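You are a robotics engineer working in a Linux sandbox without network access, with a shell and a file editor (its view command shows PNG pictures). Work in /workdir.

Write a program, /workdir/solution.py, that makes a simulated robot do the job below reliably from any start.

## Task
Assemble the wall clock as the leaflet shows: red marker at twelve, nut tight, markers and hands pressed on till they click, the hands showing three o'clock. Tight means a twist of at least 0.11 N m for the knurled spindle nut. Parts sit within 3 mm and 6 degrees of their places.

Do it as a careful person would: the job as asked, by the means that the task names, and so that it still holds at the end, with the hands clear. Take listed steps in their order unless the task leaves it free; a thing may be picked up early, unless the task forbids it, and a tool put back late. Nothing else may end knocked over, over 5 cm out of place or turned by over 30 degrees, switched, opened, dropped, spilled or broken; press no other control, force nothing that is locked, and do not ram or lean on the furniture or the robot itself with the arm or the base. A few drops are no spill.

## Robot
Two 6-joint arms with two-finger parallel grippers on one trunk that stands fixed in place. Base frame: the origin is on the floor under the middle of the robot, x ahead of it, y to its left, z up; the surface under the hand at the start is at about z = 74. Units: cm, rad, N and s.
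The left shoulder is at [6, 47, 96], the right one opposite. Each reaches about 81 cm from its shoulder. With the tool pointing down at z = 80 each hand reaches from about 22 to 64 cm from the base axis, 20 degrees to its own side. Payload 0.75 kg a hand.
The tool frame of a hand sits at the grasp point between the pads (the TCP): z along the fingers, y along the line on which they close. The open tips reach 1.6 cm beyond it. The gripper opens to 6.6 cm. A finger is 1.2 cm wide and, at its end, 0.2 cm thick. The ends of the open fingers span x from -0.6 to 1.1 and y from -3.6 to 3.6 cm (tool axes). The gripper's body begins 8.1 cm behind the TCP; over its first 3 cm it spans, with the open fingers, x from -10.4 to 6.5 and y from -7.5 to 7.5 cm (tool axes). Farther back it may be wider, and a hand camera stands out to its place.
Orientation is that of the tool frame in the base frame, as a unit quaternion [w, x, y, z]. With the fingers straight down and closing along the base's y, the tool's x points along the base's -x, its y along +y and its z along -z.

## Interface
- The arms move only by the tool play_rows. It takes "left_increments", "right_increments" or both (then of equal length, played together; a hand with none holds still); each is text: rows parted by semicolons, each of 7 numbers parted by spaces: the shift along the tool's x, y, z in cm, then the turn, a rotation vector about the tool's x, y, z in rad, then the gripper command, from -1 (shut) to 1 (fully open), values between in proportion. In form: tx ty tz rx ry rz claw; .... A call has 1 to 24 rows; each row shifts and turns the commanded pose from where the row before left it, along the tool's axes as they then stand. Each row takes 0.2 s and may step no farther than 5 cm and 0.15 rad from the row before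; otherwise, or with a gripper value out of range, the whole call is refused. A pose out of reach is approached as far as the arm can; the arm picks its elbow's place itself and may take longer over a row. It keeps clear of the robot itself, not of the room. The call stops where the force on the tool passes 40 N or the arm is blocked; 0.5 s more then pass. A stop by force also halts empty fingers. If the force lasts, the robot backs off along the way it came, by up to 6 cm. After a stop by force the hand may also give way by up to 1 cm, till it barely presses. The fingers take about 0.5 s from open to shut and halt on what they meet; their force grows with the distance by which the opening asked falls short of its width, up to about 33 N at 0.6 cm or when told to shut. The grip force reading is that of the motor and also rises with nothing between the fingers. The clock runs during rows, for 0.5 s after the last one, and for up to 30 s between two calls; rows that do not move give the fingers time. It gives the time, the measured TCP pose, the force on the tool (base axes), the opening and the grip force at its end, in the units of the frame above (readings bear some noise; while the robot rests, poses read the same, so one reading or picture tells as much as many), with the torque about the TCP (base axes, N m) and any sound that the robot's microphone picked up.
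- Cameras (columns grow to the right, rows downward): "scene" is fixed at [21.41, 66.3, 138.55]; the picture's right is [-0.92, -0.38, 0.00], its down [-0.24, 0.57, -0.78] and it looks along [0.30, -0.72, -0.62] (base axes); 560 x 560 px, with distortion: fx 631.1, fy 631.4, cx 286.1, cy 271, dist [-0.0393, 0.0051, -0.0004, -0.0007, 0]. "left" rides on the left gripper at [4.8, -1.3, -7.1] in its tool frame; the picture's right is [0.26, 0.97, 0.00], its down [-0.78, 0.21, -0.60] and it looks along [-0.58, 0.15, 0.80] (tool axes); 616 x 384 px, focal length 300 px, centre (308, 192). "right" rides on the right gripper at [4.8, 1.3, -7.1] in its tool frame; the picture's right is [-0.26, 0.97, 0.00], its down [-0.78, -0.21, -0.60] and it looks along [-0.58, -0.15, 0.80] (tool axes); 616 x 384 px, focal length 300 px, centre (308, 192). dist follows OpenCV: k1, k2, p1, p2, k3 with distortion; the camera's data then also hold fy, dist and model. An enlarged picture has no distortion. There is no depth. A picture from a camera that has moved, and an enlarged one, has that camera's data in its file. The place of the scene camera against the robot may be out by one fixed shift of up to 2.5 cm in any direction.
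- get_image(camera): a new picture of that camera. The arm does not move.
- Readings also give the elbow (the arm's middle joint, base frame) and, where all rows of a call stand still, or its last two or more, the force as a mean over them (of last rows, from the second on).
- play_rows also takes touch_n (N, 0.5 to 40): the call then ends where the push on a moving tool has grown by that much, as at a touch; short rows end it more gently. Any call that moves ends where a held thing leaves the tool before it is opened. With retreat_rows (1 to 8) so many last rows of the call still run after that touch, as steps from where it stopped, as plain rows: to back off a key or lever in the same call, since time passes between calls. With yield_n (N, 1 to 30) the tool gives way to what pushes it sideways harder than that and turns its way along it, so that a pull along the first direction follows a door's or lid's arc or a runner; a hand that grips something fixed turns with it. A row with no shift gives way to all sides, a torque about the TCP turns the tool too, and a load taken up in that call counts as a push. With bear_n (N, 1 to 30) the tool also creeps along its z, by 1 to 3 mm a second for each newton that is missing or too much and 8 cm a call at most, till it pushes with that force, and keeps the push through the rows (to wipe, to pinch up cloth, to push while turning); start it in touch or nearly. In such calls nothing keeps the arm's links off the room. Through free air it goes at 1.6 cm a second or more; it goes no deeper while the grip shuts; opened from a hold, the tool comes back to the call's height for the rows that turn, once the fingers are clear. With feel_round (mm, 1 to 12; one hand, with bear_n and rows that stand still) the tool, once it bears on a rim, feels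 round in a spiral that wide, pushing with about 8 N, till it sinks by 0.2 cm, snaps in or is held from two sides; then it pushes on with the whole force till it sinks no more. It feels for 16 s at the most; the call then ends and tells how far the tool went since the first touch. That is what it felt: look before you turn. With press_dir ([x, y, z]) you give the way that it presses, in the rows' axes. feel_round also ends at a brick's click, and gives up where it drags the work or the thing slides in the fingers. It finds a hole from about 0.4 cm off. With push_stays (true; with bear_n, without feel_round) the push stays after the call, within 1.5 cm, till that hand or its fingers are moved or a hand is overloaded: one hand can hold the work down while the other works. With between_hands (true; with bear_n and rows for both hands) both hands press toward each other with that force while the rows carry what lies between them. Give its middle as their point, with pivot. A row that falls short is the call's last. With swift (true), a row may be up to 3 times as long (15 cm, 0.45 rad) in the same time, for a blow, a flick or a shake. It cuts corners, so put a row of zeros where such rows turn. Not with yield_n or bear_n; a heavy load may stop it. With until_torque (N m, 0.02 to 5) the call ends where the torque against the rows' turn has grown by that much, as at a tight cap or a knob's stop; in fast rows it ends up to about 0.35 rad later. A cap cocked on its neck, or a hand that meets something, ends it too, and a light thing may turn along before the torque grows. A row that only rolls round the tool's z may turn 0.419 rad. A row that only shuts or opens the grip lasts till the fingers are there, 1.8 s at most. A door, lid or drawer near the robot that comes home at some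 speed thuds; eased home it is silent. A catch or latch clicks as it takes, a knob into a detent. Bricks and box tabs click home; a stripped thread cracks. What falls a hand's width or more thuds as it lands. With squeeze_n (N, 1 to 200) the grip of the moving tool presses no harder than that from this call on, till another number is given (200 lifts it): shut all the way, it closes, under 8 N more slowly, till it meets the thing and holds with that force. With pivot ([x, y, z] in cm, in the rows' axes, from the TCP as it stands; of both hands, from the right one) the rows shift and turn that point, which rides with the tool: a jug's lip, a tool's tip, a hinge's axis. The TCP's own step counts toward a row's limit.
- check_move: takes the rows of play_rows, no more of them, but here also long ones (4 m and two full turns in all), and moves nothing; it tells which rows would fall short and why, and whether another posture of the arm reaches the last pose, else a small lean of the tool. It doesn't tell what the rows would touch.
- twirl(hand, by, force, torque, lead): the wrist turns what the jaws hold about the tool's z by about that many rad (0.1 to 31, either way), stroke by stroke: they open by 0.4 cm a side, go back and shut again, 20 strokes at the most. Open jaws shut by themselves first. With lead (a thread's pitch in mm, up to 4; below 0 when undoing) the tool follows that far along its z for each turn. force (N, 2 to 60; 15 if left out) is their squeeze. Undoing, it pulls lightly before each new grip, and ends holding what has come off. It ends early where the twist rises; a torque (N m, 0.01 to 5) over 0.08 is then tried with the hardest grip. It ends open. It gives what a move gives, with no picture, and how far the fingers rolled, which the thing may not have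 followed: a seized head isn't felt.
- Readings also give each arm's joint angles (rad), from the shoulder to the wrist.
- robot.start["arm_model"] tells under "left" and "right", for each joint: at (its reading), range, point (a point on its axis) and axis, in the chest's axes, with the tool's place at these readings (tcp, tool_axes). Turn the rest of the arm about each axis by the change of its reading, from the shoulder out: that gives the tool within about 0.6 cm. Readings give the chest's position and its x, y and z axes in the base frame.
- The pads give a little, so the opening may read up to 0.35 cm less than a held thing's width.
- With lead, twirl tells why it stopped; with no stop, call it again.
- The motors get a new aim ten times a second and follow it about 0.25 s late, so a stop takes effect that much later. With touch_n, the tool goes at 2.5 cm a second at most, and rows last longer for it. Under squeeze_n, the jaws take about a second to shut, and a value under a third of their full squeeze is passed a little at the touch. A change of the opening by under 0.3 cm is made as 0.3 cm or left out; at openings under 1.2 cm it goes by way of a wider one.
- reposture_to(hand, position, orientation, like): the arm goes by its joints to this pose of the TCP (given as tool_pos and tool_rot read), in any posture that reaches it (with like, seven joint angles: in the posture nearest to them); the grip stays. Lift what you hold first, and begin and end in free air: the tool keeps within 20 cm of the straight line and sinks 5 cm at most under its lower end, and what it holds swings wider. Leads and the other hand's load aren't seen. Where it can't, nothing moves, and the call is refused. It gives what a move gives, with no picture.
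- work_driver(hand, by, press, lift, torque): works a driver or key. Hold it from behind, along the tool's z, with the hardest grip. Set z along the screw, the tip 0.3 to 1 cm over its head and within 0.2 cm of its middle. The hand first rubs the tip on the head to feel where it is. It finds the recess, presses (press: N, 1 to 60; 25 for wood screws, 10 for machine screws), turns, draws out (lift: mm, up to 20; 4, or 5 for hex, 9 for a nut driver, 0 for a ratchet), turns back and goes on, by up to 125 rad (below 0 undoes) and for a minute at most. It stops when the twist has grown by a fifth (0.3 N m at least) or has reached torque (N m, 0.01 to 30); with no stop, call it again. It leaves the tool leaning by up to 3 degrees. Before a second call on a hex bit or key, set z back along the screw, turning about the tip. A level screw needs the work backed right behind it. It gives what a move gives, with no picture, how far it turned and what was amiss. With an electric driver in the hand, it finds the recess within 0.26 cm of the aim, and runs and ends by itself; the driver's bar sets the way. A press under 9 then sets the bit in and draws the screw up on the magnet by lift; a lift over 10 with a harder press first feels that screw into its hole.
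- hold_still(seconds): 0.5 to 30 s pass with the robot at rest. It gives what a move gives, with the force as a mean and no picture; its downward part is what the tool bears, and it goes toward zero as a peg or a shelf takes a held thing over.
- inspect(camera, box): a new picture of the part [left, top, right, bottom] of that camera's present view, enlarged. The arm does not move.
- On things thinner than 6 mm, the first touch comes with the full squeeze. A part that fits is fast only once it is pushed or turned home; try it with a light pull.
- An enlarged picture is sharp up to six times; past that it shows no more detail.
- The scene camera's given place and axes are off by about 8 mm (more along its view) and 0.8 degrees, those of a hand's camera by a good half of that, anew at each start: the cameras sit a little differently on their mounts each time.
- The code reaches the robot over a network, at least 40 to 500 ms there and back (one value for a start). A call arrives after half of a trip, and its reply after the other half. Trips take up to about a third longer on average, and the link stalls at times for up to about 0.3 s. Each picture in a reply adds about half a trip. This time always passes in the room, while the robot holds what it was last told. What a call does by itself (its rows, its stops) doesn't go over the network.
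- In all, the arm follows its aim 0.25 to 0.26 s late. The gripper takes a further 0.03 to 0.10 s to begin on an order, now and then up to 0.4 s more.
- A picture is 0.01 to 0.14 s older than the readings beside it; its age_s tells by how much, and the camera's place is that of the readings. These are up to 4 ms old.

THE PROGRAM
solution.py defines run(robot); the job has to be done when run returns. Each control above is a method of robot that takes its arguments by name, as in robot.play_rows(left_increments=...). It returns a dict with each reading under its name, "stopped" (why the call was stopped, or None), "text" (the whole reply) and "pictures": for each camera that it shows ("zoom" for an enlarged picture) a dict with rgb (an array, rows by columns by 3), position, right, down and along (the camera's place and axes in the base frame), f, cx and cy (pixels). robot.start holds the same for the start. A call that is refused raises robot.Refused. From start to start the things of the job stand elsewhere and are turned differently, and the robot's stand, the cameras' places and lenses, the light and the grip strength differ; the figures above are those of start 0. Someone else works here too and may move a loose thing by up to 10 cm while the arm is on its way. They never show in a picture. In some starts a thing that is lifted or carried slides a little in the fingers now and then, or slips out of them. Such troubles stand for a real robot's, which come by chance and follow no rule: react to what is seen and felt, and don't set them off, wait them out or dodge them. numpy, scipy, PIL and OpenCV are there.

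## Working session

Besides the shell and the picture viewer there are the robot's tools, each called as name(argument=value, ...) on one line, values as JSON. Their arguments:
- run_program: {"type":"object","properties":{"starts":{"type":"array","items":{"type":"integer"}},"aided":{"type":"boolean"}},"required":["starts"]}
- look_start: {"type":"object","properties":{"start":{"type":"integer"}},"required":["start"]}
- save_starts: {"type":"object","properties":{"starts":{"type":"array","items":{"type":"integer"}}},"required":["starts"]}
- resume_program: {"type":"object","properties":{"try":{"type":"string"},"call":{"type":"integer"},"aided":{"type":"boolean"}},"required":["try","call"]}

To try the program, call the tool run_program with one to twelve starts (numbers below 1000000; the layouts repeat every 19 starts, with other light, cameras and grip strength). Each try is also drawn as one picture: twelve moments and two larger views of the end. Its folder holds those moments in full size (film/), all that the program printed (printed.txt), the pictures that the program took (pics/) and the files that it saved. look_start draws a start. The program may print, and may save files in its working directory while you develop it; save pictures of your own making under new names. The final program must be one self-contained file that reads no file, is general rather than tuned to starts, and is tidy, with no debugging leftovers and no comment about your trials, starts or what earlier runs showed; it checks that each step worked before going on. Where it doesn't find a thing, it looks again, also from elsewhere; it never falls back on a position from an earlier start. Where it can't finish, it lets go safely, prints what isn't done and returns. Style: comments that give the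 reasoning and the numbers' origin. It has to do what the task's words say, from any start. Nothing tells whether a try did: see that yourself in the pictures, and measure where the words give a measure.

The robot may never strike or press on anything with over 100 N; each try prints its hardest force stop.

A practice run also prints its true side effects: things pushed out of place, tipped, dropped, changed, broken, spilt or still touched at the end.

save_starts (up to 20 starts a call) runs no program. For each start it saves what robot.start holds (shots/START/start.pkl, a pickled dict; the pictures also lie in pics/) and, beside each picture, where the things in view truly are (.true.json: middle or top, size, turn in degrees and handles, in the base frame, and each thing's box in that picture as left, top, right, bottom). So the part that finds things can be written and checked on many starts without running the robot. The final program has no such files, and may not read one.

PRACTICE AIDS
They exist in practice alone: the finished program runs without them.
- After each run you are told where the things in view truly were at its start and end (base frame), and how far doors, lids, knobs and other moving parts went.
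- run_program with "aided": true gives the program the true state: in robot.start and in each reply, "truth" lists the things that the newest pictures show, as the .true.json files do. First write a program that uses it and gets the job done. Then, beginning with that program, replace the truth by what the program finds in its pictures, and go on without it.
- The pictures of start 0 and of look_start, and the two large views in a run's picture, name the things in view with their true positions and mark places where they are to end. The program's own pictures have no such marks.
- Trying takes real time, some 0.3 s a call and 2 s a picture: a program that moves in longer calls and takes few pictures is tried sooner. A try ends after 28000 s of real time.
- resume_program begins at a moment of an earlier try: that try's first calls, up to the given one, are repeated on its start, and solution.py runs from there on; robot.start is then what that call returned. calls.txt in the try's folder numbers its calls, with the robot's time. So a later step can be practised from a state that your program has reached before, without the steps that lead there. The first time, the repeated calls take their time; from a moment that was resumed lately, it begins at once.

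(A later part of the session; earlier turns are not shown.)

View /workdir/pics/ov_a.png

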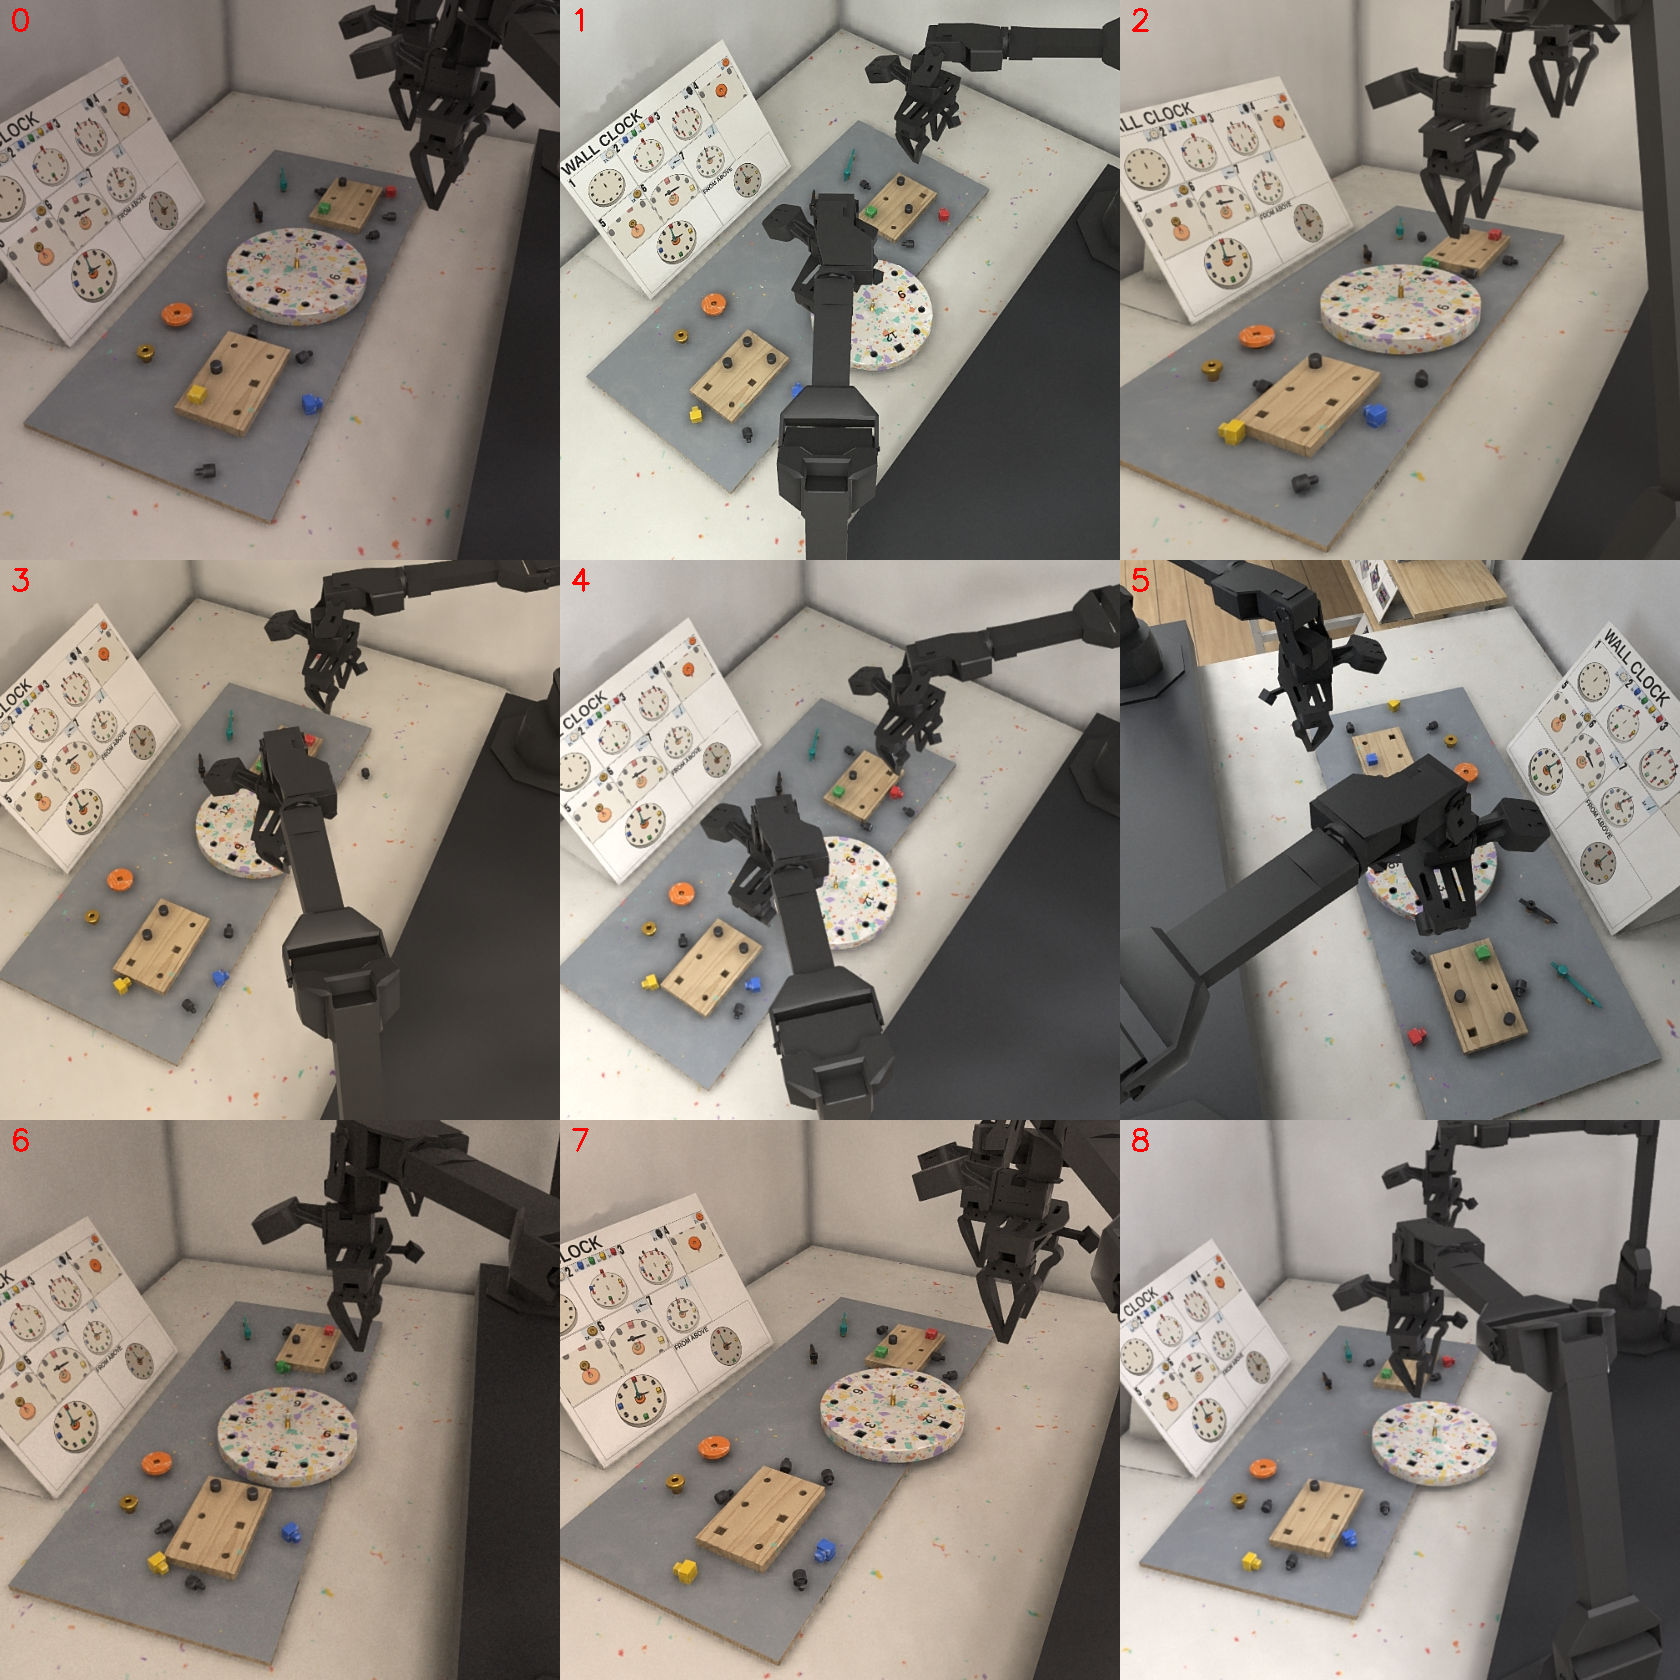

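View /workdir/pics/ov_b.png

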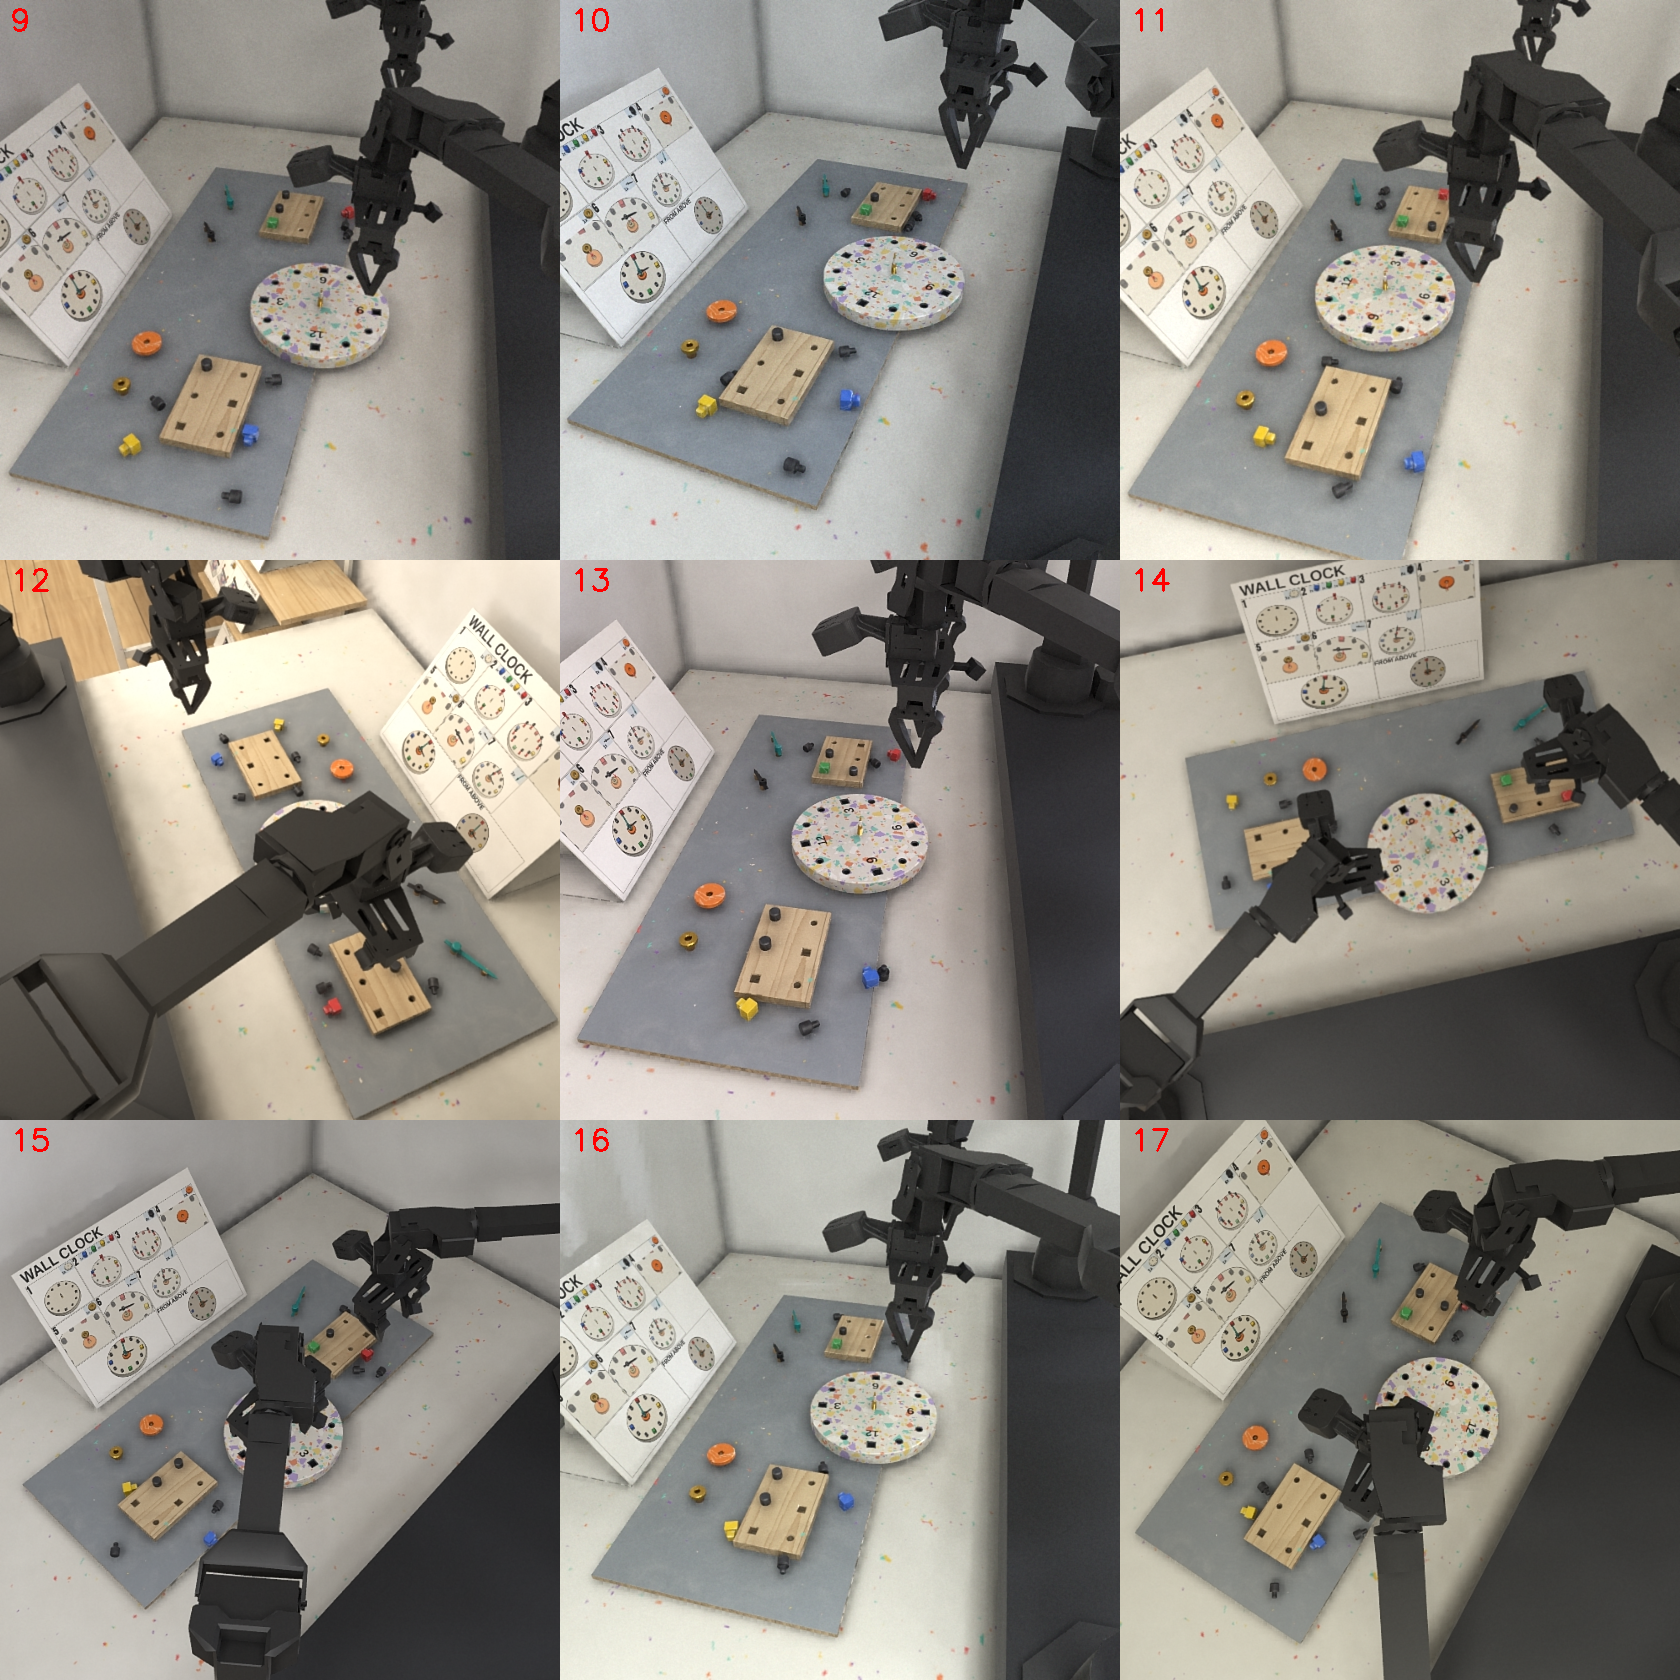

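```bash
cd /workdir; cat > solution.py <<'E'
import numpy as np, cv2, os, time, pickle
from scipy.spatial.transform import Rotation as Rot
def run(robot):
    print(os.getcwd(), os.listdir('.'))
    print([m for m in dir(robot) if not m.startswith('_')])
    print(robot.start.keys())
    print(robot.start.get('truth'))
    t=time.time()
    r=robot.inspect(camera='scene', box=[110,0,250,140])
    print(time.time()-t, r['text'], r.keys(), {k:(v if k!='rgb' else v.shape) for k,v in r['pictures']['zoom'].items()})
    robot.inspect(camera='scene', box=[230,0,370,140])
    robot.inspect(camera='scene', box=[110,40,250,180])
    robot.inspect(camera='scene', box=[230,40,370,180])
    robot.inspect(camera='scene', box=[120,10,200,90])
    robot.inspect(camera='scene', box=[190,0,270,80])
    robot.inspect(camera='scene', box=[280,0,360,80])
    robot.inspect(camera='scene', box=[180,70,260,150])
    robot.inspect(camera='scene', box=[270,70,350,150])
    robot.inspect(camera='scene', box=[130,190,220,280])
    robot.inspect(camera='scene', box=[320,130,440,250])
    robot.inspect(camera='scene', box=[240,225,380,365])
    t=time.time()
    r=robot.play_rows(left_increments='0 0 0 0 0 0 1;0 0 -1 0 0 0 1')
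    print(time.time()-t, r['text'], r.keys(), r['pictures'].keys())
    print(r.get('truth'))
E
```

```text
(no output)
```

run_program(starts=[14], aided=true)

```text
start 14: the program ran to its end; ended at 2 s after 13 calls; force stops 0; side effects: none; picture: runs/002_start14/film.png
truly, at the start (base frame, cm): terrazzo clock dial middle [41.1, -8.2, 78.0], turned -163.0 degrees; centre rosette middle [61.3, 9.1, 76.3], turned -89.0 degrees; round hour marker middle [44.8, 7.6, 75.7], turned -132.0 degrees; round hour marker middle [43.7, 29.1, 75.7], turned 86.0 degrees; yellow square hour marker middle [58.4, 25.5, 75.8], turned 168.0 degrees; round hour marker middle [49.8, 7.8, 75.7], turned -91.0 degrees; round hour marker middle [56.0, 15.7, 75.7], turned -177.0 degrees; green square hour marker middle [51.3, -25.6, 76.6], turned -89.0 degrees; round hour marker middle [45.8, -25.7, 76.6], turned -89.0 degrees; round hour marker middle [40.3, -32.6, 75.7], turned -59.0 degrees; blue square hour marker middle [40.8, 20.3, 75.8], turned -86.0 degrees; round hour marker middle [51.4, -30.8, 76.6], turned -89.0 degrees; round hour marker middle [57.6, -33.9, 75.7], turned -64.0 degrees; red square hour marker middle [46.0, -36.1, 76.6], turned -89.0 degrees; knurled spindle nut middle [61.1, 17.6, 76.4], turned -89.0 degrees; short hour hand middle [62.6, -21.2, 76.3], turned -54.0 degrees
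truly, at the end (base frame, cm): terrazzo clock dial middle [41.1, -8.2, 78.0], turned -163.0 degrees; centre rosette middle [61.3, 9.1, 76.3], turned -89.0 degrees; round hour marker middle [44.8, 7.6, 75.7], turned -132.0 degrees; round hour marker middle [43.7, 29.1, 75.7], turned 86.0 degrees; yellow square hour marker middle [58.4, 25.5, 75.8], turned 168.0 degrees; round hour marker middle [49.8, 7.8, 75.7], turned -91.0 degrees; round hour marker middle [56.0, 15.7, 75.7], turned -177.0 degrees; green square hour marker middle [51.3, -25.6, 76.6], turned -89.0 degrees; round hour marker middle [45.8, -25.7, 76.6], turned -89.0 degrees; round hour marker middle [40.3, -32.6, 75.7], turned -59.0 degrees; blue square hour marker middle [40.8, 20.3, 75.8], turned -86.0 degrees; round hour marker middle [51.4, -30.8, 76.6], turned -89.0 degrees; round hour marker middle [57.6, -33.9, 75.7], turned -64.0 degrees; red square hour marker middle [46.0, -36.1, 76.6], turned -89.0 degrees; knurled spindle nut middle [61.1, 17.6, 76.4], turned -89.0 degrees; short hour hand middle [62.6, -21.2, 76.3], turned -54.0 degrees
right_force', 'right_wrist_torque', 'right_gripper_width', 'right_grip_force', 'right_joint angles', 'right_elbow', "left joints allow a turn about the tool's z of", 'chest position', 'chest axes', 'truth', 'pictures']) dict_keys([])
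[{'name': 'terrazzo clock dial', 'centre': [41.1, -8.2, 78.0], 'size': [22.0, 22.0, 6.3], 'yaw': -163.0, 'tilt': 0, 'foot_top_z': [74.9, 81.2]}, {'name': 'centre rosette', 'centre': [61.3, 9.1, 76.3], 'size': [4.4, 4.4, 0.8], 'yaw': -89.0, 'tilt': 0, 'foot_top_z': [75.9, 76.7]}, {'name': 'round hour marker', 'centre': [44.8, 7.6, 75.7], 'size': [1.6, 1.6, 2.4], 'yaw': -132.0, 'tilt': 90, 'foot_top_z': [74.7, 76.6]}, {'name': 'round hour marker', 'centre': [43.7, 29.1, 75.7], 'size': [1.6, 1.6, 2.4], 'yaw': 86.0, 'tilt': 90, 'foot_top_z': [74.7, 76.6]}, {'name': 'yellow square hour marker', 'centre': [58.4, 25.5, 75.8], 'size': [1.8, 1.8, 2.4], 'yaw': 168.0, 'tilt': 90, 'foot_top_z': [74.9, 76.7]}, {'name': 'round hour marker', 'centre': [49.8, 7.8, 75.7], 'size': [1.6, 1.6, 2.4], 'yaw': -91.0, 'tilt': 90, 'foot_top_z': [74.7, 76.8]}, {'name': 'round hour marker', 'centre': [56.0, 15.7, 75.7], 'size': [1.6, 1.6, 2.4], 'yaw': -177.0, 'tilt': 90, 'foot_top_z': [74.7, 76.6]}, {'name': 'green square hour marker', 'centre': [51.3, -25.6, 76.6], 'size': [1.8, 1.8, 2.4], 'yaw': -89.0, 'tilt': 0, 'foot_top_z': [75.4, 77.8]}, {'name': 'round hour marker', 'centre': [45.8, -25.7, 76.6], 'size': [1.6, 1.6, 2.4], 'yaw': -89.0, 'tilt': 0, 'foot_top_z': [75.4, 77.8]}, {'name': 'round hour marker', 'centre': [40.3, -32.6, 75.7], 'size': [1.6, 1.6, 2.4], 'yaw': -59.0, 'tilt': 90, 'foot_top_z': [74.6, 76.8]}, {'name': 'blue square hour marker', 'centre': [40.8, 20.3, 75.8], 'size': [1.8, 1.8, 2.4], 'yaw': -86.0, 'tilt': 90, 'foot_top_z': [74.9, 76.7]}, {'name': 'round hour marker', 'centre': [51.4, -30.8, 76.6], 'size': [1.6, 1.6, 2.4], 'yaw': -89.0, 'tilt': 0, 'foot_top_z': [75.4, 77.8]}, {'name': 'round hour marker', 'centre': [57.6, -33.9, 75.7], 'size': [1.6, 1.6, 2.4], 'yaw': -64.0,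 'tilt': 90, 'foot_top_z': [74.7, 76.6]}, {'name': 'red square hour marker', 'centre': [46.0, -36.1, 76.6], 'size': [1.8, 1.8, 2.4], 'yaw': -89.0, 'tilt': 0, 'foot_top_z': [75.4, 77.8]}, {'name': 'knurled spindle nut', 'centre': [61.1, 17.6, 76.4], 'size': [2.4, 2.4, 1.0], 'yaw': -89.0, 'tilt': 0, 'foot_top_z': [75.9, 76.8]}, {'name': 'short hour hand', 'centre': [62.6, -21.2, 76.3], 'size': [7.0, 1.4, 0.9], 'yaw': -54.0, 'tilt': 0, 'foot_top_z': [75.9, 76.8]}]
```

```bash
cd /workdir; ls -R runs | head -70; cut -c1-1500 runs/002_start14/printed.txt; cat runs/002_start14/calls.txt
```

```text
runs:
002_start14

runs/002_start14:
calls.txt
film
film.png
pics
printed.txt
solution.py

runs/002_start14/film:
00_0s.png
01_0s.png
02_0s.png
03_0s.png
04_0s.png
05_0s.png
06_2s.png
07_2s.png
08_2s.png
09_2s.png
10_2s.png
11_2s.png

runs/002_start14/pics:
000_left.json
000_left.png
000_right.json
000_right.png
000_scene.json
000_scene.png
001_zoom.json
001_zoom.png
002_zoom.json
002_zoom.png
003_zoom.json
003_zoom.png
004_zoom.json
004_zoom.png
005_zoom.json
005_zoom.png
006_zoom.json
006_zoom.png
007_zoom.json
007_zoom.png
008_zoom.json
008_zoom.png
009_zoom.json
009_zoom.png
010_zoom.json
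010_zoom.png
011_zoom.json
011_zoom.png
012_zoom.json
012_zoom.png
/workdir/runs/002_start14 ['.link', 'solution.py', 'printed.txt', 'pics']
['Refused', 'start']
dict_keys(['stopped', 'text', 'time', 'left_tool_pos', 'left_tool_rot', 'left_force', 'left_wrist_torque', 'left_gripper_width', 'left_grip_force', 'left_joint angles', 'left_elbow', 'right_tool_pos', 'right_tool_rot', 'right_force', 'right_wrist_torque', 'right_gripper_width', 'right_grip_force', 'right_joint angles', 'right_elbow', 'chest position', 'chest axes', 'truth', 'pictures', 'arm_model'])
[{'name': 'terrazzo clock dial', 'centre': [41.1, -8.2, 78.0], 'size': [22.0, 22.0, 6.3], 'yaw': -163.0, 'tilt': 0, 'foot_top_z': [74.9, 81.2]}, {'name': 'centre rosette', 'centre': [61.3, 9.1, 76.3], 'size': [4.4, 4.4, 0.8], 'yaw': -89.0, 'tilt': 0, 'foot_top_z': [75.9, 76.7]}, {'name': 'round hour marker', 'centre': [44.8, 7.6, 75.7], 'size': [1.6, 1.6, 2.4], 'yaw': -132.0, 'tilt': 90, 'foot_top_z': [74.7, 76.6]}, {'name': 'round hour marker', 'centre': [43.7, 29.1, 75.7], 'size': [1.6, 1.6, 2.4], 'yaw': 86.0, 'tilt': 90, 'foot_top_z': [74.7, 76.6]}, {'name': 'yellow square hour marker', 'centre': [58.4, 25.5, 75.8], 'size': [1.8, 1.8, 2.4], 'yaw': 168.0, 'tilt': 90, 'foot_top_z': [74.9, 76.7]}, {'name': 'round hour marker', 'centre': [49.8, 7.8, 75.7], 'size': [1.6, 1.6, 2.4], 'yaw': -91.0, 'tilt': 90, 'foot_top_z': [74.7, 76.8]}, {'name': 'round hour marker', 'centre': [56.0, 15.7, 75.7], 'size': [1.6, 1.6, 2.4], 'yaw': -177.0, 'tilt': 90, 'foot_top_z': [74.7, 76.6]}, {'name': 'green square hour marker', 'centre': [51.3, -25.6, 76.6], 'size': [1.8, 1.8, 2.4], 'yaw': -89.0, 'tilt': 0, 'foot_top_z': [75.4, 77.8]}, {'name': 'round hour marker', 'centre': [45.8, -25.7, 76.6], 'size': [1.6, 1.6, 2.4], 'yaw': -89.0, 'tilt':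 0, 'foot_top_z': [75.4, 77.8]}, {'name': 'round hour marker', 'centre': [40.3, -32.6, 75.7], 'size': [1.6, 1.6, 2.4], 'yaw': -59.0, 'tilt': 90, 'foot_top_z': [74.6, 76.8]}, {'name': 'blue square hour marker', 'centre': [40.8, 20.3, 75.8], 'size': [1.8, 1.8, 
0.8291611671447754 3.95 times; it has an f, cx and cy of its own dict_keys(['stopped', 'text', '3.95 times; it has an f, cx and cy of its own', 'truth', 'pictures']) {'position': array([ 17.03,   1.39, 210.79]), 'right': array([-0.2138, -0.9769,  0.    ]), 'down': array([-0.9536,  0.2087, -0.2168]), 'along': array([ 0.2118, -0.0464, -0.9762]), 'f': 2899.1, 'cx': 701.6, 'cy': 1077.9, 'age_s': 0.04, 'rgb': (560, 560, 3)}
0.4161832332611084 time: 2.4
left_tool_pos: [34.46, 7.92, 101.46]
left_tool_rot: [-0.006, 0.001, 1.0, 0.007]
left_force: [-3.7, 6.2, -4.0]
left_wrist_torque: [-0.18, -0.15, -0.03]
left_gripper_width: 6.59
left_grip_force: 0.1
left_joint angles: [0.941, 0.464, 0.0, 1.065, 0.002, 1.632, 0.939]
left_elbow: [17.0, 31.92, 120.2]
right_tool_pos: [42.96, -28.74, 103.29]
right_tool_rot: [-0.004, -0.001, 1.0, -0.002]
right_force: [2.5, 1.7, 1.5]
right_wrist_torque: [-0.12, 0.18, 0.01]
right_gripper_width: 6.59
right_grip_force: 0.1
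right_joint angles: [0.459, 0.188, 0.0, 1.419, 0.002, 1.545, 0.457]
right_elbow: [16.3, -41.91, 124.4]
left joints allow a turn about the tool's z of: [3.84, -2.094]
chest position: [0.0, -0.0, 96.01]
chest axes: [[1.0, 0.0, 0.0], [0.0, 1.0, 0.0], [0.0, 0.0, 1.0]] dict_keys(['stopped', 'text', 'time', 'left_tool_pos', 'left_tool_rot', 'left_force', 'left_wrist_torque', 'left_gripper_width', 'left_grip_force', 'left_joint angles', 'left_elbow', 'right_tool_pos', 'right_tool_rot', 'right_force', 'right_wrist_torque', 'right_gripper_width', 'right_grip_force', 'right_joint angles', 'right_elbow', "left joints allow a turn about the tool's z of", 'chest position', 'chest axes', 'truth', 'pictures']) dict_keys([])
[{'name': 'terrazzo clock dial', 'centre': [41.1, -8.2, 78.0], 'size': [22.0, 22.0, 6.3], 'yaw': -163.0, 'tilt': 0, 'foot_top_z': [74.9, 81.2]}, {'name': 'centre rosette', 'centre': [61.3, 9.1, 76.3], 'size': [4.4, 4.4, 0.8], 'yaw': -89.0, 'tilt': 0, 'foot_top_z': [75.9, 76.7]}, {'name': 'round hour marker', 'centre': [44.8, 7.6, 75.7], 'size': [1.6, 1.6, 2.4], 'yaw': -132.0, 'tilt': 90, 'foot_top_z': [74.7, 76.6]}, {'name': 'round hour marker', 'centre': [43.7, 29.1, 75.7], 'size': [1.6, 1.6, 2.4], 'yaw': 86.0, 'tilt': 90, 'foot_top_z': [74.7, 76.6]}, {'name': 'yellow square hour marker', 'centre': [58.4, 25.5, 75.8], 'size': [1.8, 1.8, 2.4], 'yaw': 168.0, 'tilt': 90, 'foot_top_z': [74.9, 76.7]}, {'name': 'round hour marker', 'centre': [49.8, 7.8, 75.7], 'size': [1.6, 1.6, 2.4], 'yaw': -91.0, 'tilt': 90, 'foot_top_z': [74.7, 76.8]}, {'name': 'round hour marker', 'centre': [56.0, 15.7, 75.7], 'size': [1.6, 1.6, 2.4], 'yaw': -177.0, 'tilt': 90, 'foot_top_z': [74.7, 76.6]}, {'name': 'green square hour marker', 'centre': [51.3, -25.6, 76.6], 'size': [1.8, 1.8, 2.4], 'yaw':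 -89.0, 'tilt': 0, 'foot_top_z': [75.4, 77.8]}, {'name': 'round hour marker', 'centre': [45.8, -25.7, 76.6], 'size': [1.6, 1.6, 2.4], 'yaw': -89.0, 'tilt': 0, 'foot_top_z': [75.4, 77.8]}, {'name': 'round hour marker', 'centre': [40.3, -32.6, 75.7], 'size': [1.6, 1.6, 2.4], 'yaw': -59.0, 'tilt': 90, 'foot_top_z': [74.6, 76.8]}, {'name': 'blue square hour marker', 'centre': [40.8, 20.3, 75.8], 'size': [1.8, 1.8, 
1 0.1 s inspect
2 0.2 s inspect
3 0.3 s inspect
4 0.5 s inspect
5 0.6 s inspect
6 0.7 s inspect
7 0.8 s inspect
8 0.9 s inspect
9 1.0 s inspect
10 1.2 s inspect
11 1.3 s inspect
12 1.4 s inspect
13 2.4 s play_rows
```

```bash
cd /workdir; cat > mont.py <<'E'
import sys, cv2, numpy as np
# usage: mont.py out cols scale files...
out, cols, sc = sys.argv[1], int(sys.argv[2]), float(sys.argv[3])
ims=[]
for f in sys.argv[4:]:
    im=cv2.imread(f); im=cv2.resize(im,None,fx=sc,fy=sc,interpolation=cv2.INTER_AREA if sc<1 else cv2.INTER_CUBIC)
    cv2.putText(im,f.split('/')[-1][:-4],(4,14),0,0.45,(0,0,255),1); ims.append(im)
h=max(i.shape[0] for i in ims); w=max(i.shape[1] for i in ims)
rows=(len(ims)+cols-1)//cols
M=np.zeros((h*rows,w*cols,3),np.uint8)
for k,i in enumerate(ims): M[k//cols*h:k//cols*h+i.shape[0],k%cols*w:k%cols*w+i.shape[1]]=i
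cv2.imwrite(out,M)
E
python3 mont.py pics/m.png 3 1 runs/002_start14/pics/00[4-9]_zoom.png runs/002_start14/pics/01*_zoom.png
```

```text
(no output)
```

View /workdir/pics/m.png

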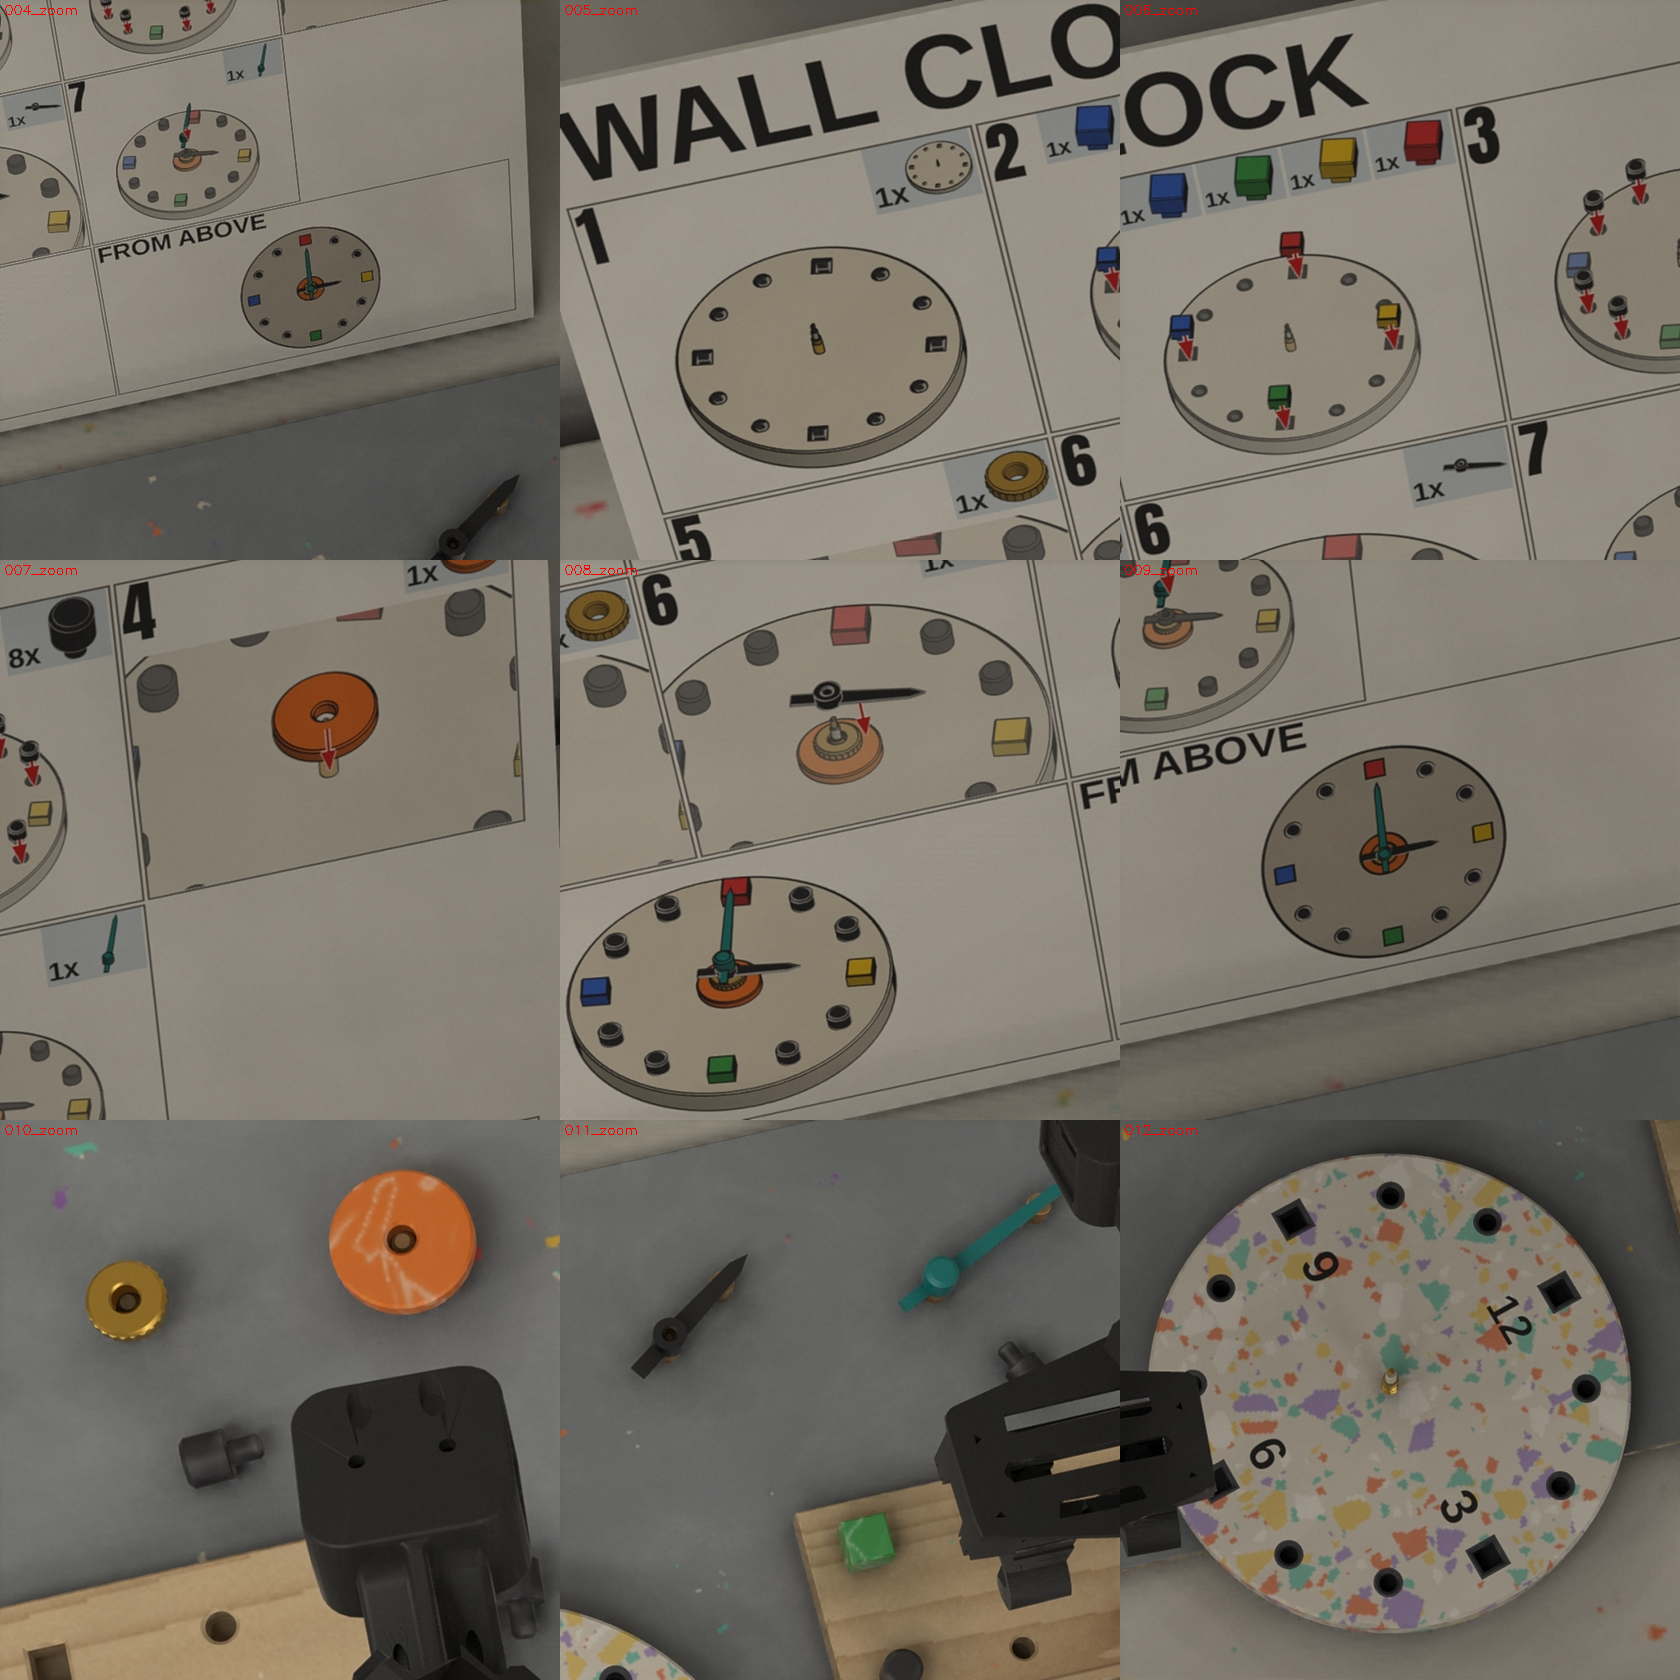

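```bash
cd /workdir
cat > solution.py <<'E'
import numpy as np, cv2, os, time, pickle
from scipy.spatial.transform import Rotation as Rot
np.set_printoptions(precision=2,suppress=True,linewidth=200)
def q2R(q): return Rot.from_quat([q[1],q[2],q[3],q[0]]).as_matrix()
DOWN=np.diag([-1.,1,-1])
def Rz(d): return Rot.from_euler('z',d,degrees=True).as_matrix()
def Ry(d): return Rot.from_euler('y',d,degrees=True).as_matrix()
def Rx(d): return Rot.from_euler('x',d,degrees=True).as_matrix()
class Arm:
    def __init__(s,robot,h):
        s.r=robot; s.h=h; s.p=np.array(robot.start[h+'_tool_pos']); s.R=q2R(robot.start[h+'_tool_rot']); s.g=1
    def go(s,p,R,g=None,n=None,tail=0,**k):
        p=np.array(p,float)
        if g is not None: s.g=g
        rv=Rot.from_matrix(s.R.T@R).as_rotvec()
        n=n or max(1,int(np.ceil(max(np.linalg.norm(p-s.p)/3,np.linalg.norm(rv)/0.14))))
        rows=[];Rc=s.R
        for i in range(n):
            rows.append([*(Rc.T@(p-s.p)/n),*(rv/n),s.g]); Rc=Rc@Rot.from_rotvec(rv/n).as_matrix()
        rows+=[[0]*6+[s.g]]*tail
        for i in range(0,len(rows),24):
            t=time.time()
            r=s.r.play_rows(**{s.h+'_increments':';'.join(' '.join('%.5f'%v for v in w) for w in rows[i:i+24])},**k)
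        s.p,s.R=p,R
        m=np.array(r[s.h+'_tool_pos']); Rm=q2R(r[s.h+'_tool_rot'])
        print(s.h,'cmd',p,'err',m-p,'rot',np.degrees(Rot.from_matrix(Rm@R.T).as_rotvec()),'F',r[s.h+'_force'],'w',r[s.h+'_gripper_width'],r['stopped'],'t',r['time'],'real %.1f'%(time.time()-t))
        return r
def run(robot):
    L=Arm(robot,'left');R=Arm(robot,'right')
    L.go([45,20,92],DOWN)
    for i in range(3): L.go([45,20,92],DOWN)
    for i in range(6): L.go(L.p+[0.1,0,0],DOWN)
    for i in range(6): L.go(L.p+[0,0.1,0],DOWN)
    for i in range(6): L.go(L.p+[0,0,0.1],DOWN)
    for i in range(6): L.go(L.p+[-0.1,-0.1,-0.1],DOWN)
    robot.get_image(camera='left')
    L.go([55,15,85],DOWN); r=robot.get_image(camera='left'); print(r['text'])
    L.go([55,15,85],DOWN,g=-1,tail=4); robot.get_image(camera='left')
    robot.inspect(camera='left',box=[200,60,416,195])
    L.go([55,15,85],DOWN,g=-0.5,tail=4); robot.get_image(camera='left')
    L.go([40,8,92],Rz(0)@DOWN,g=0)
    # right hand looks at the left one from the side
    R.go([40,-14,100],Rz(90)@Ry(-45)@DOWN)
    robot.get_image(camera='right')
    robot.get_image(camera='scene')
    L.go([40,8,92],Rz(-90)@DOWN,g=0)
    robot.get_image(camera='right')
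    L.go([40,25,100],DOWN,g=1)
    R.go([42,-8,92],DOWN)
    robot.get_image(camera='right')
    R.go([42,-8,85],DOWN)
    robot.get_image(camera='right')
    R.go([57,-25,85],DOWN)
    r=robot.get_image(camera='right')
    print(r['truth'])
E
```

```text
(no output)
```

run_program(starts=[0], aided=true)

```text
start 0: the program ran to its end; ended at 56 s after 49 calls; force stops 0; side effects: none; picture: runs/003_start0/film.png
truly, at the start (base frame, cm): terrazzo clock dial middle [49.3, -5.9, 78.0], turned -91.0 degrees; centre rosette middle [61.9, 10.0, 76.3], turned -91.0 degrees; round hour marker middle [41.8, 10.1, 75.7], turned -31.0 degrees; round hour marker middle [46.0, 31.8, 75.7], turned 119.0 degrees; yellow square hour marker middle [51.6, 23.0, 76.6], turned -91.0 degrees; round hour marker middle [50.4, 8.4, 75.7], turned 13.0 degrees; round hour marker middle [51.5, 17.8, 76.6], turned -91.0 degrees; green square hour marker middle [51.1, -24.4, 76.6], turned -91.0 degrees; round hour marker middle [41.1, -21.5, 75.7], turned -43.0 degrees; round hour marker middle [40.0, -28.5, 75.7], turned -66.0 degrees; blue square hour marker middle [37.9, 17.8, 75.8], turned -143.0 degrees; round hour marker middle [54.4, -31.9, 75.7], turned -90.0 degrees; round hour marker middle [51.0, -34.8, 76.6], turned -91.0 degrees; red square hour marker middle [42.0, -37.3, 75.8], turned -66.0 degrees; knurled spindle nut middle [62.0, 18.5, 76.4], turned -91.0 degrees; short hour hand middle [62.5, -20.3, 76.3], turned -56.0 degrees
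truly, at the end (base frame, cm): terrazzo clock dial middle [49.3, -5.9, 78.0], turned -91.0 degrees; centre rosette middle [61.9, 10.0, 76.3], turned -91.0 degrees; round hour marker middle [41.8, 10.1, 75.7], turned -31.0 degrees; round hour marker middle [46.0, 31.8, 75.7], turned 119.0 degrees; yellow square hour marker middle [51.6, 23.0, 76.6], turned -91.0 degrees; round hour marker middle [50.4, 8.4, 75.7], turned 13.0 degrees; round hour marker middle [51.5, 17.8, 76.6], turned -91.0 degrees; green square hour marker middle [51.1, -24.4, 76.6], turned -91.0 degrees; round hour marker middle [41.1, -21.5, 75.7], turned -43.0 degrees; round hour marker middle [40.0, -28.5, 75.7], turned -66.0 degrees; blue square hour marker middle [37.9, 17.8, 75.8], turned -143.0 degrees; round hour marker middle [54.4, -31.9, 75.7], turned -90.0 degrees; round hour marker middle [51.0, -34.8, 76.6], turned -91.0 degrees; red square hour marker middle [42.0, -37.3, 75.8], turned -66.0 degrees; knurled spindle nut middle [62.0, 18.5, 76.4], turned -91.0 degrees; short hour hand middle [62.5, -20.3, 76.3], turned -56.0 degrees
.5
right cmd [42. -8. 85.] err [0.21 0.08 1.03] rot [ 0.46 -0.46  0.11] F [1.9, 1.4, 3.8] w 6.6 None t 53.3 real 0.6
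right cmd [ 57. -25.  85.] err [-0.11  0.09  0.47] rot [ 0.23 -0.23  0.  ] F [-12.5, -5.1, -0.8] w 6.6 None t 56.0 real 1.0
[{'name': 'terrazzo clock dial', 'centre': [49.3, -5.9, 78.0], 'size': [22.0, 22.0, 6.3], 'yaw': -91.0, 'tilt': 0, 'foot_top_z': [74.9, 81.2]}, {'name': 'centre rosette', 'centre': [61.9, 10.0, 76.3], 'size': [4.4, 4.4, 0.8], 'yaw': -91.0, 'tilt': 0, 'foot_top_z': [75.9, 76.7]}, {'name': 'round hour marker', 'centre': [41.8, 10.1, 75.7], 'size': [1.6, 1.6, 2.4], 'yaw': -31.0, 'tilt': 90, 'foot_top_z': [74.7, 76.6]}, {'name': 'round hour marker', 'centre': [46.0, 31.8, 75.7], 'size': [1.6, 1.6, 2.4], 'yaw': 119.0, 'tilt': 90, 'foot_top_z': [74.7, 76.6]}, {'name': 'yellow square hour marker', 'centre': [51.6, 23.0, 76.6], 'size': [1.8, 1.8, 2.4], 'yaw': -91.0, 'tilt': 0, 'foot_top_z': [75.4, 77.8]}, {'name': 'round hour marker', 'centre': [50.4, 8.4, 75.7], 'size': [1.6, 1.6, 2.4], 'yaw': 13.0, 'tilt': 90, 'foot_top_z': [74.7, 76.6]}, {'name': 'round hour marker', 'centre': [51.5, 17.8, 76.6], 'size': [1.6, 1.6, 2.4], 'yaw': -91.0, 'tilt': 0, 'foot_top_z': [75.4, 77.8]}, {'name': 'round hour marker', 'centre': [41.1, -21.5, 75.7], 'size': [1.6, 1.6, 2.4], 'yaw': -43.0, 'tilt': 90, 'foot_top_z': [74.7, 76.6]}, {'name': 'round hour marker', 'centre': [40.0, -28.5, 75.7], 'size': [1.6, 1.6, 2.4], 'yaw': -66.0, 'tilt': 90, 'foot_top_z': [74.7, 76.6]}, {'name': 'blue square hour marker', 'centre': [37.9, 17.8, 75.8], 'size': [1.8, 1.8, 2.4], 'yaw': -143.0, 'tilt': 90, 'foot_top_z': [74.9, 76.7]}, {'name': 'round hour marker', 'centre': [54.4, -31.9, 75.7], 'size': [1.6, 1.6, 2.4], 'yaw': -90.0, 'tilt': 90, 'foot_top_z': [74.8, 76.6]}, {'name': 'round hour marker', 'centre': [51.0, -34.8, 76.6], 'size': [1.6, 1.6, 2.4], 'yaw': -91.0, 'tilt': 0, 'foot_top_z':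 [75.4, 77.8]}, {'name': 'red square hour marker', 'centre': [42.0, -37.3, 75.8], 'size': [1.8, 1.8, 2.4], 'yaw': -66.0, 'tilt': 90, 'foot_top_z': [74.9, 76.7]}, {'name': 'knurled spindle nut', 'centre': [62.0, 18.5, 76.4], 'size': [2.4, 2.4, 1.0], 'yaw': -91.0, 'tilt': 0, 'foot_top_z': [75.9, 76.8]}, {'name': 'short hour hand', 'centre': [62.5, -20.3, 76.3], 'size': [7.0, 1.4, 0.9], 'yaw': -56.0, 'tilt': 0, 'foot_top_z': [75.9, 76.8]}, {'name': 'long minute hand', 'centre': [62.7, -33.1, 76.5], 'size': [1.4, 9.6, 1.2], 'yaw': -156.0, 'tilt': 0, 'foot_top_z': [75.9, 77.1]}]
```

look_start(start=17)

```text
time: 0.0
left_tool_pos: [34.92, 5.99, 99.82]
left_tool_rot: [-0.004, 0.0, 1.0, 0.005]
left_force: [0.3, -0.5, 0.0]
left_wrist_torque: [0.03, 0.01, -0.01]
left_gripper_width: 6.59
left_grip_force: 0.1
left_joint angles: [0.956, 0.538, 0.0, 0.997, 0.002, 1.621, 0.956]
left_elbow: [17.82, 30.3, 118.7]
right_tool_pos: [35.36, -22.31, 104.89]
right_tool_rot: [-0.004, -0.003, 1.0, -0.004]
right_force: [0.9, 0.1, 0.5]
right_wrist_torque: [0.0, 0.01, -0.03]
right_gripper_width: 6.59
right_grip_force: 0.0
right_joint angles: [0.7, 0.089, 0.0, 1.499, 0.0, 1.567, 0.693]
right_elbow: [12.6, -41.5, 125.38]
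chest position: [-0.01, -0.01, 95.99]
chest axes: [[1.0, 0.0004, 0.0], [-0.0004, 1.0, 0.0], [0.0, 0.0, 1.0]]
pictures: runs/004_start17/pics/000_scene.png, runs/004_start17/pics/000_right.png, runs/004_start17/pics/000_left.png
```

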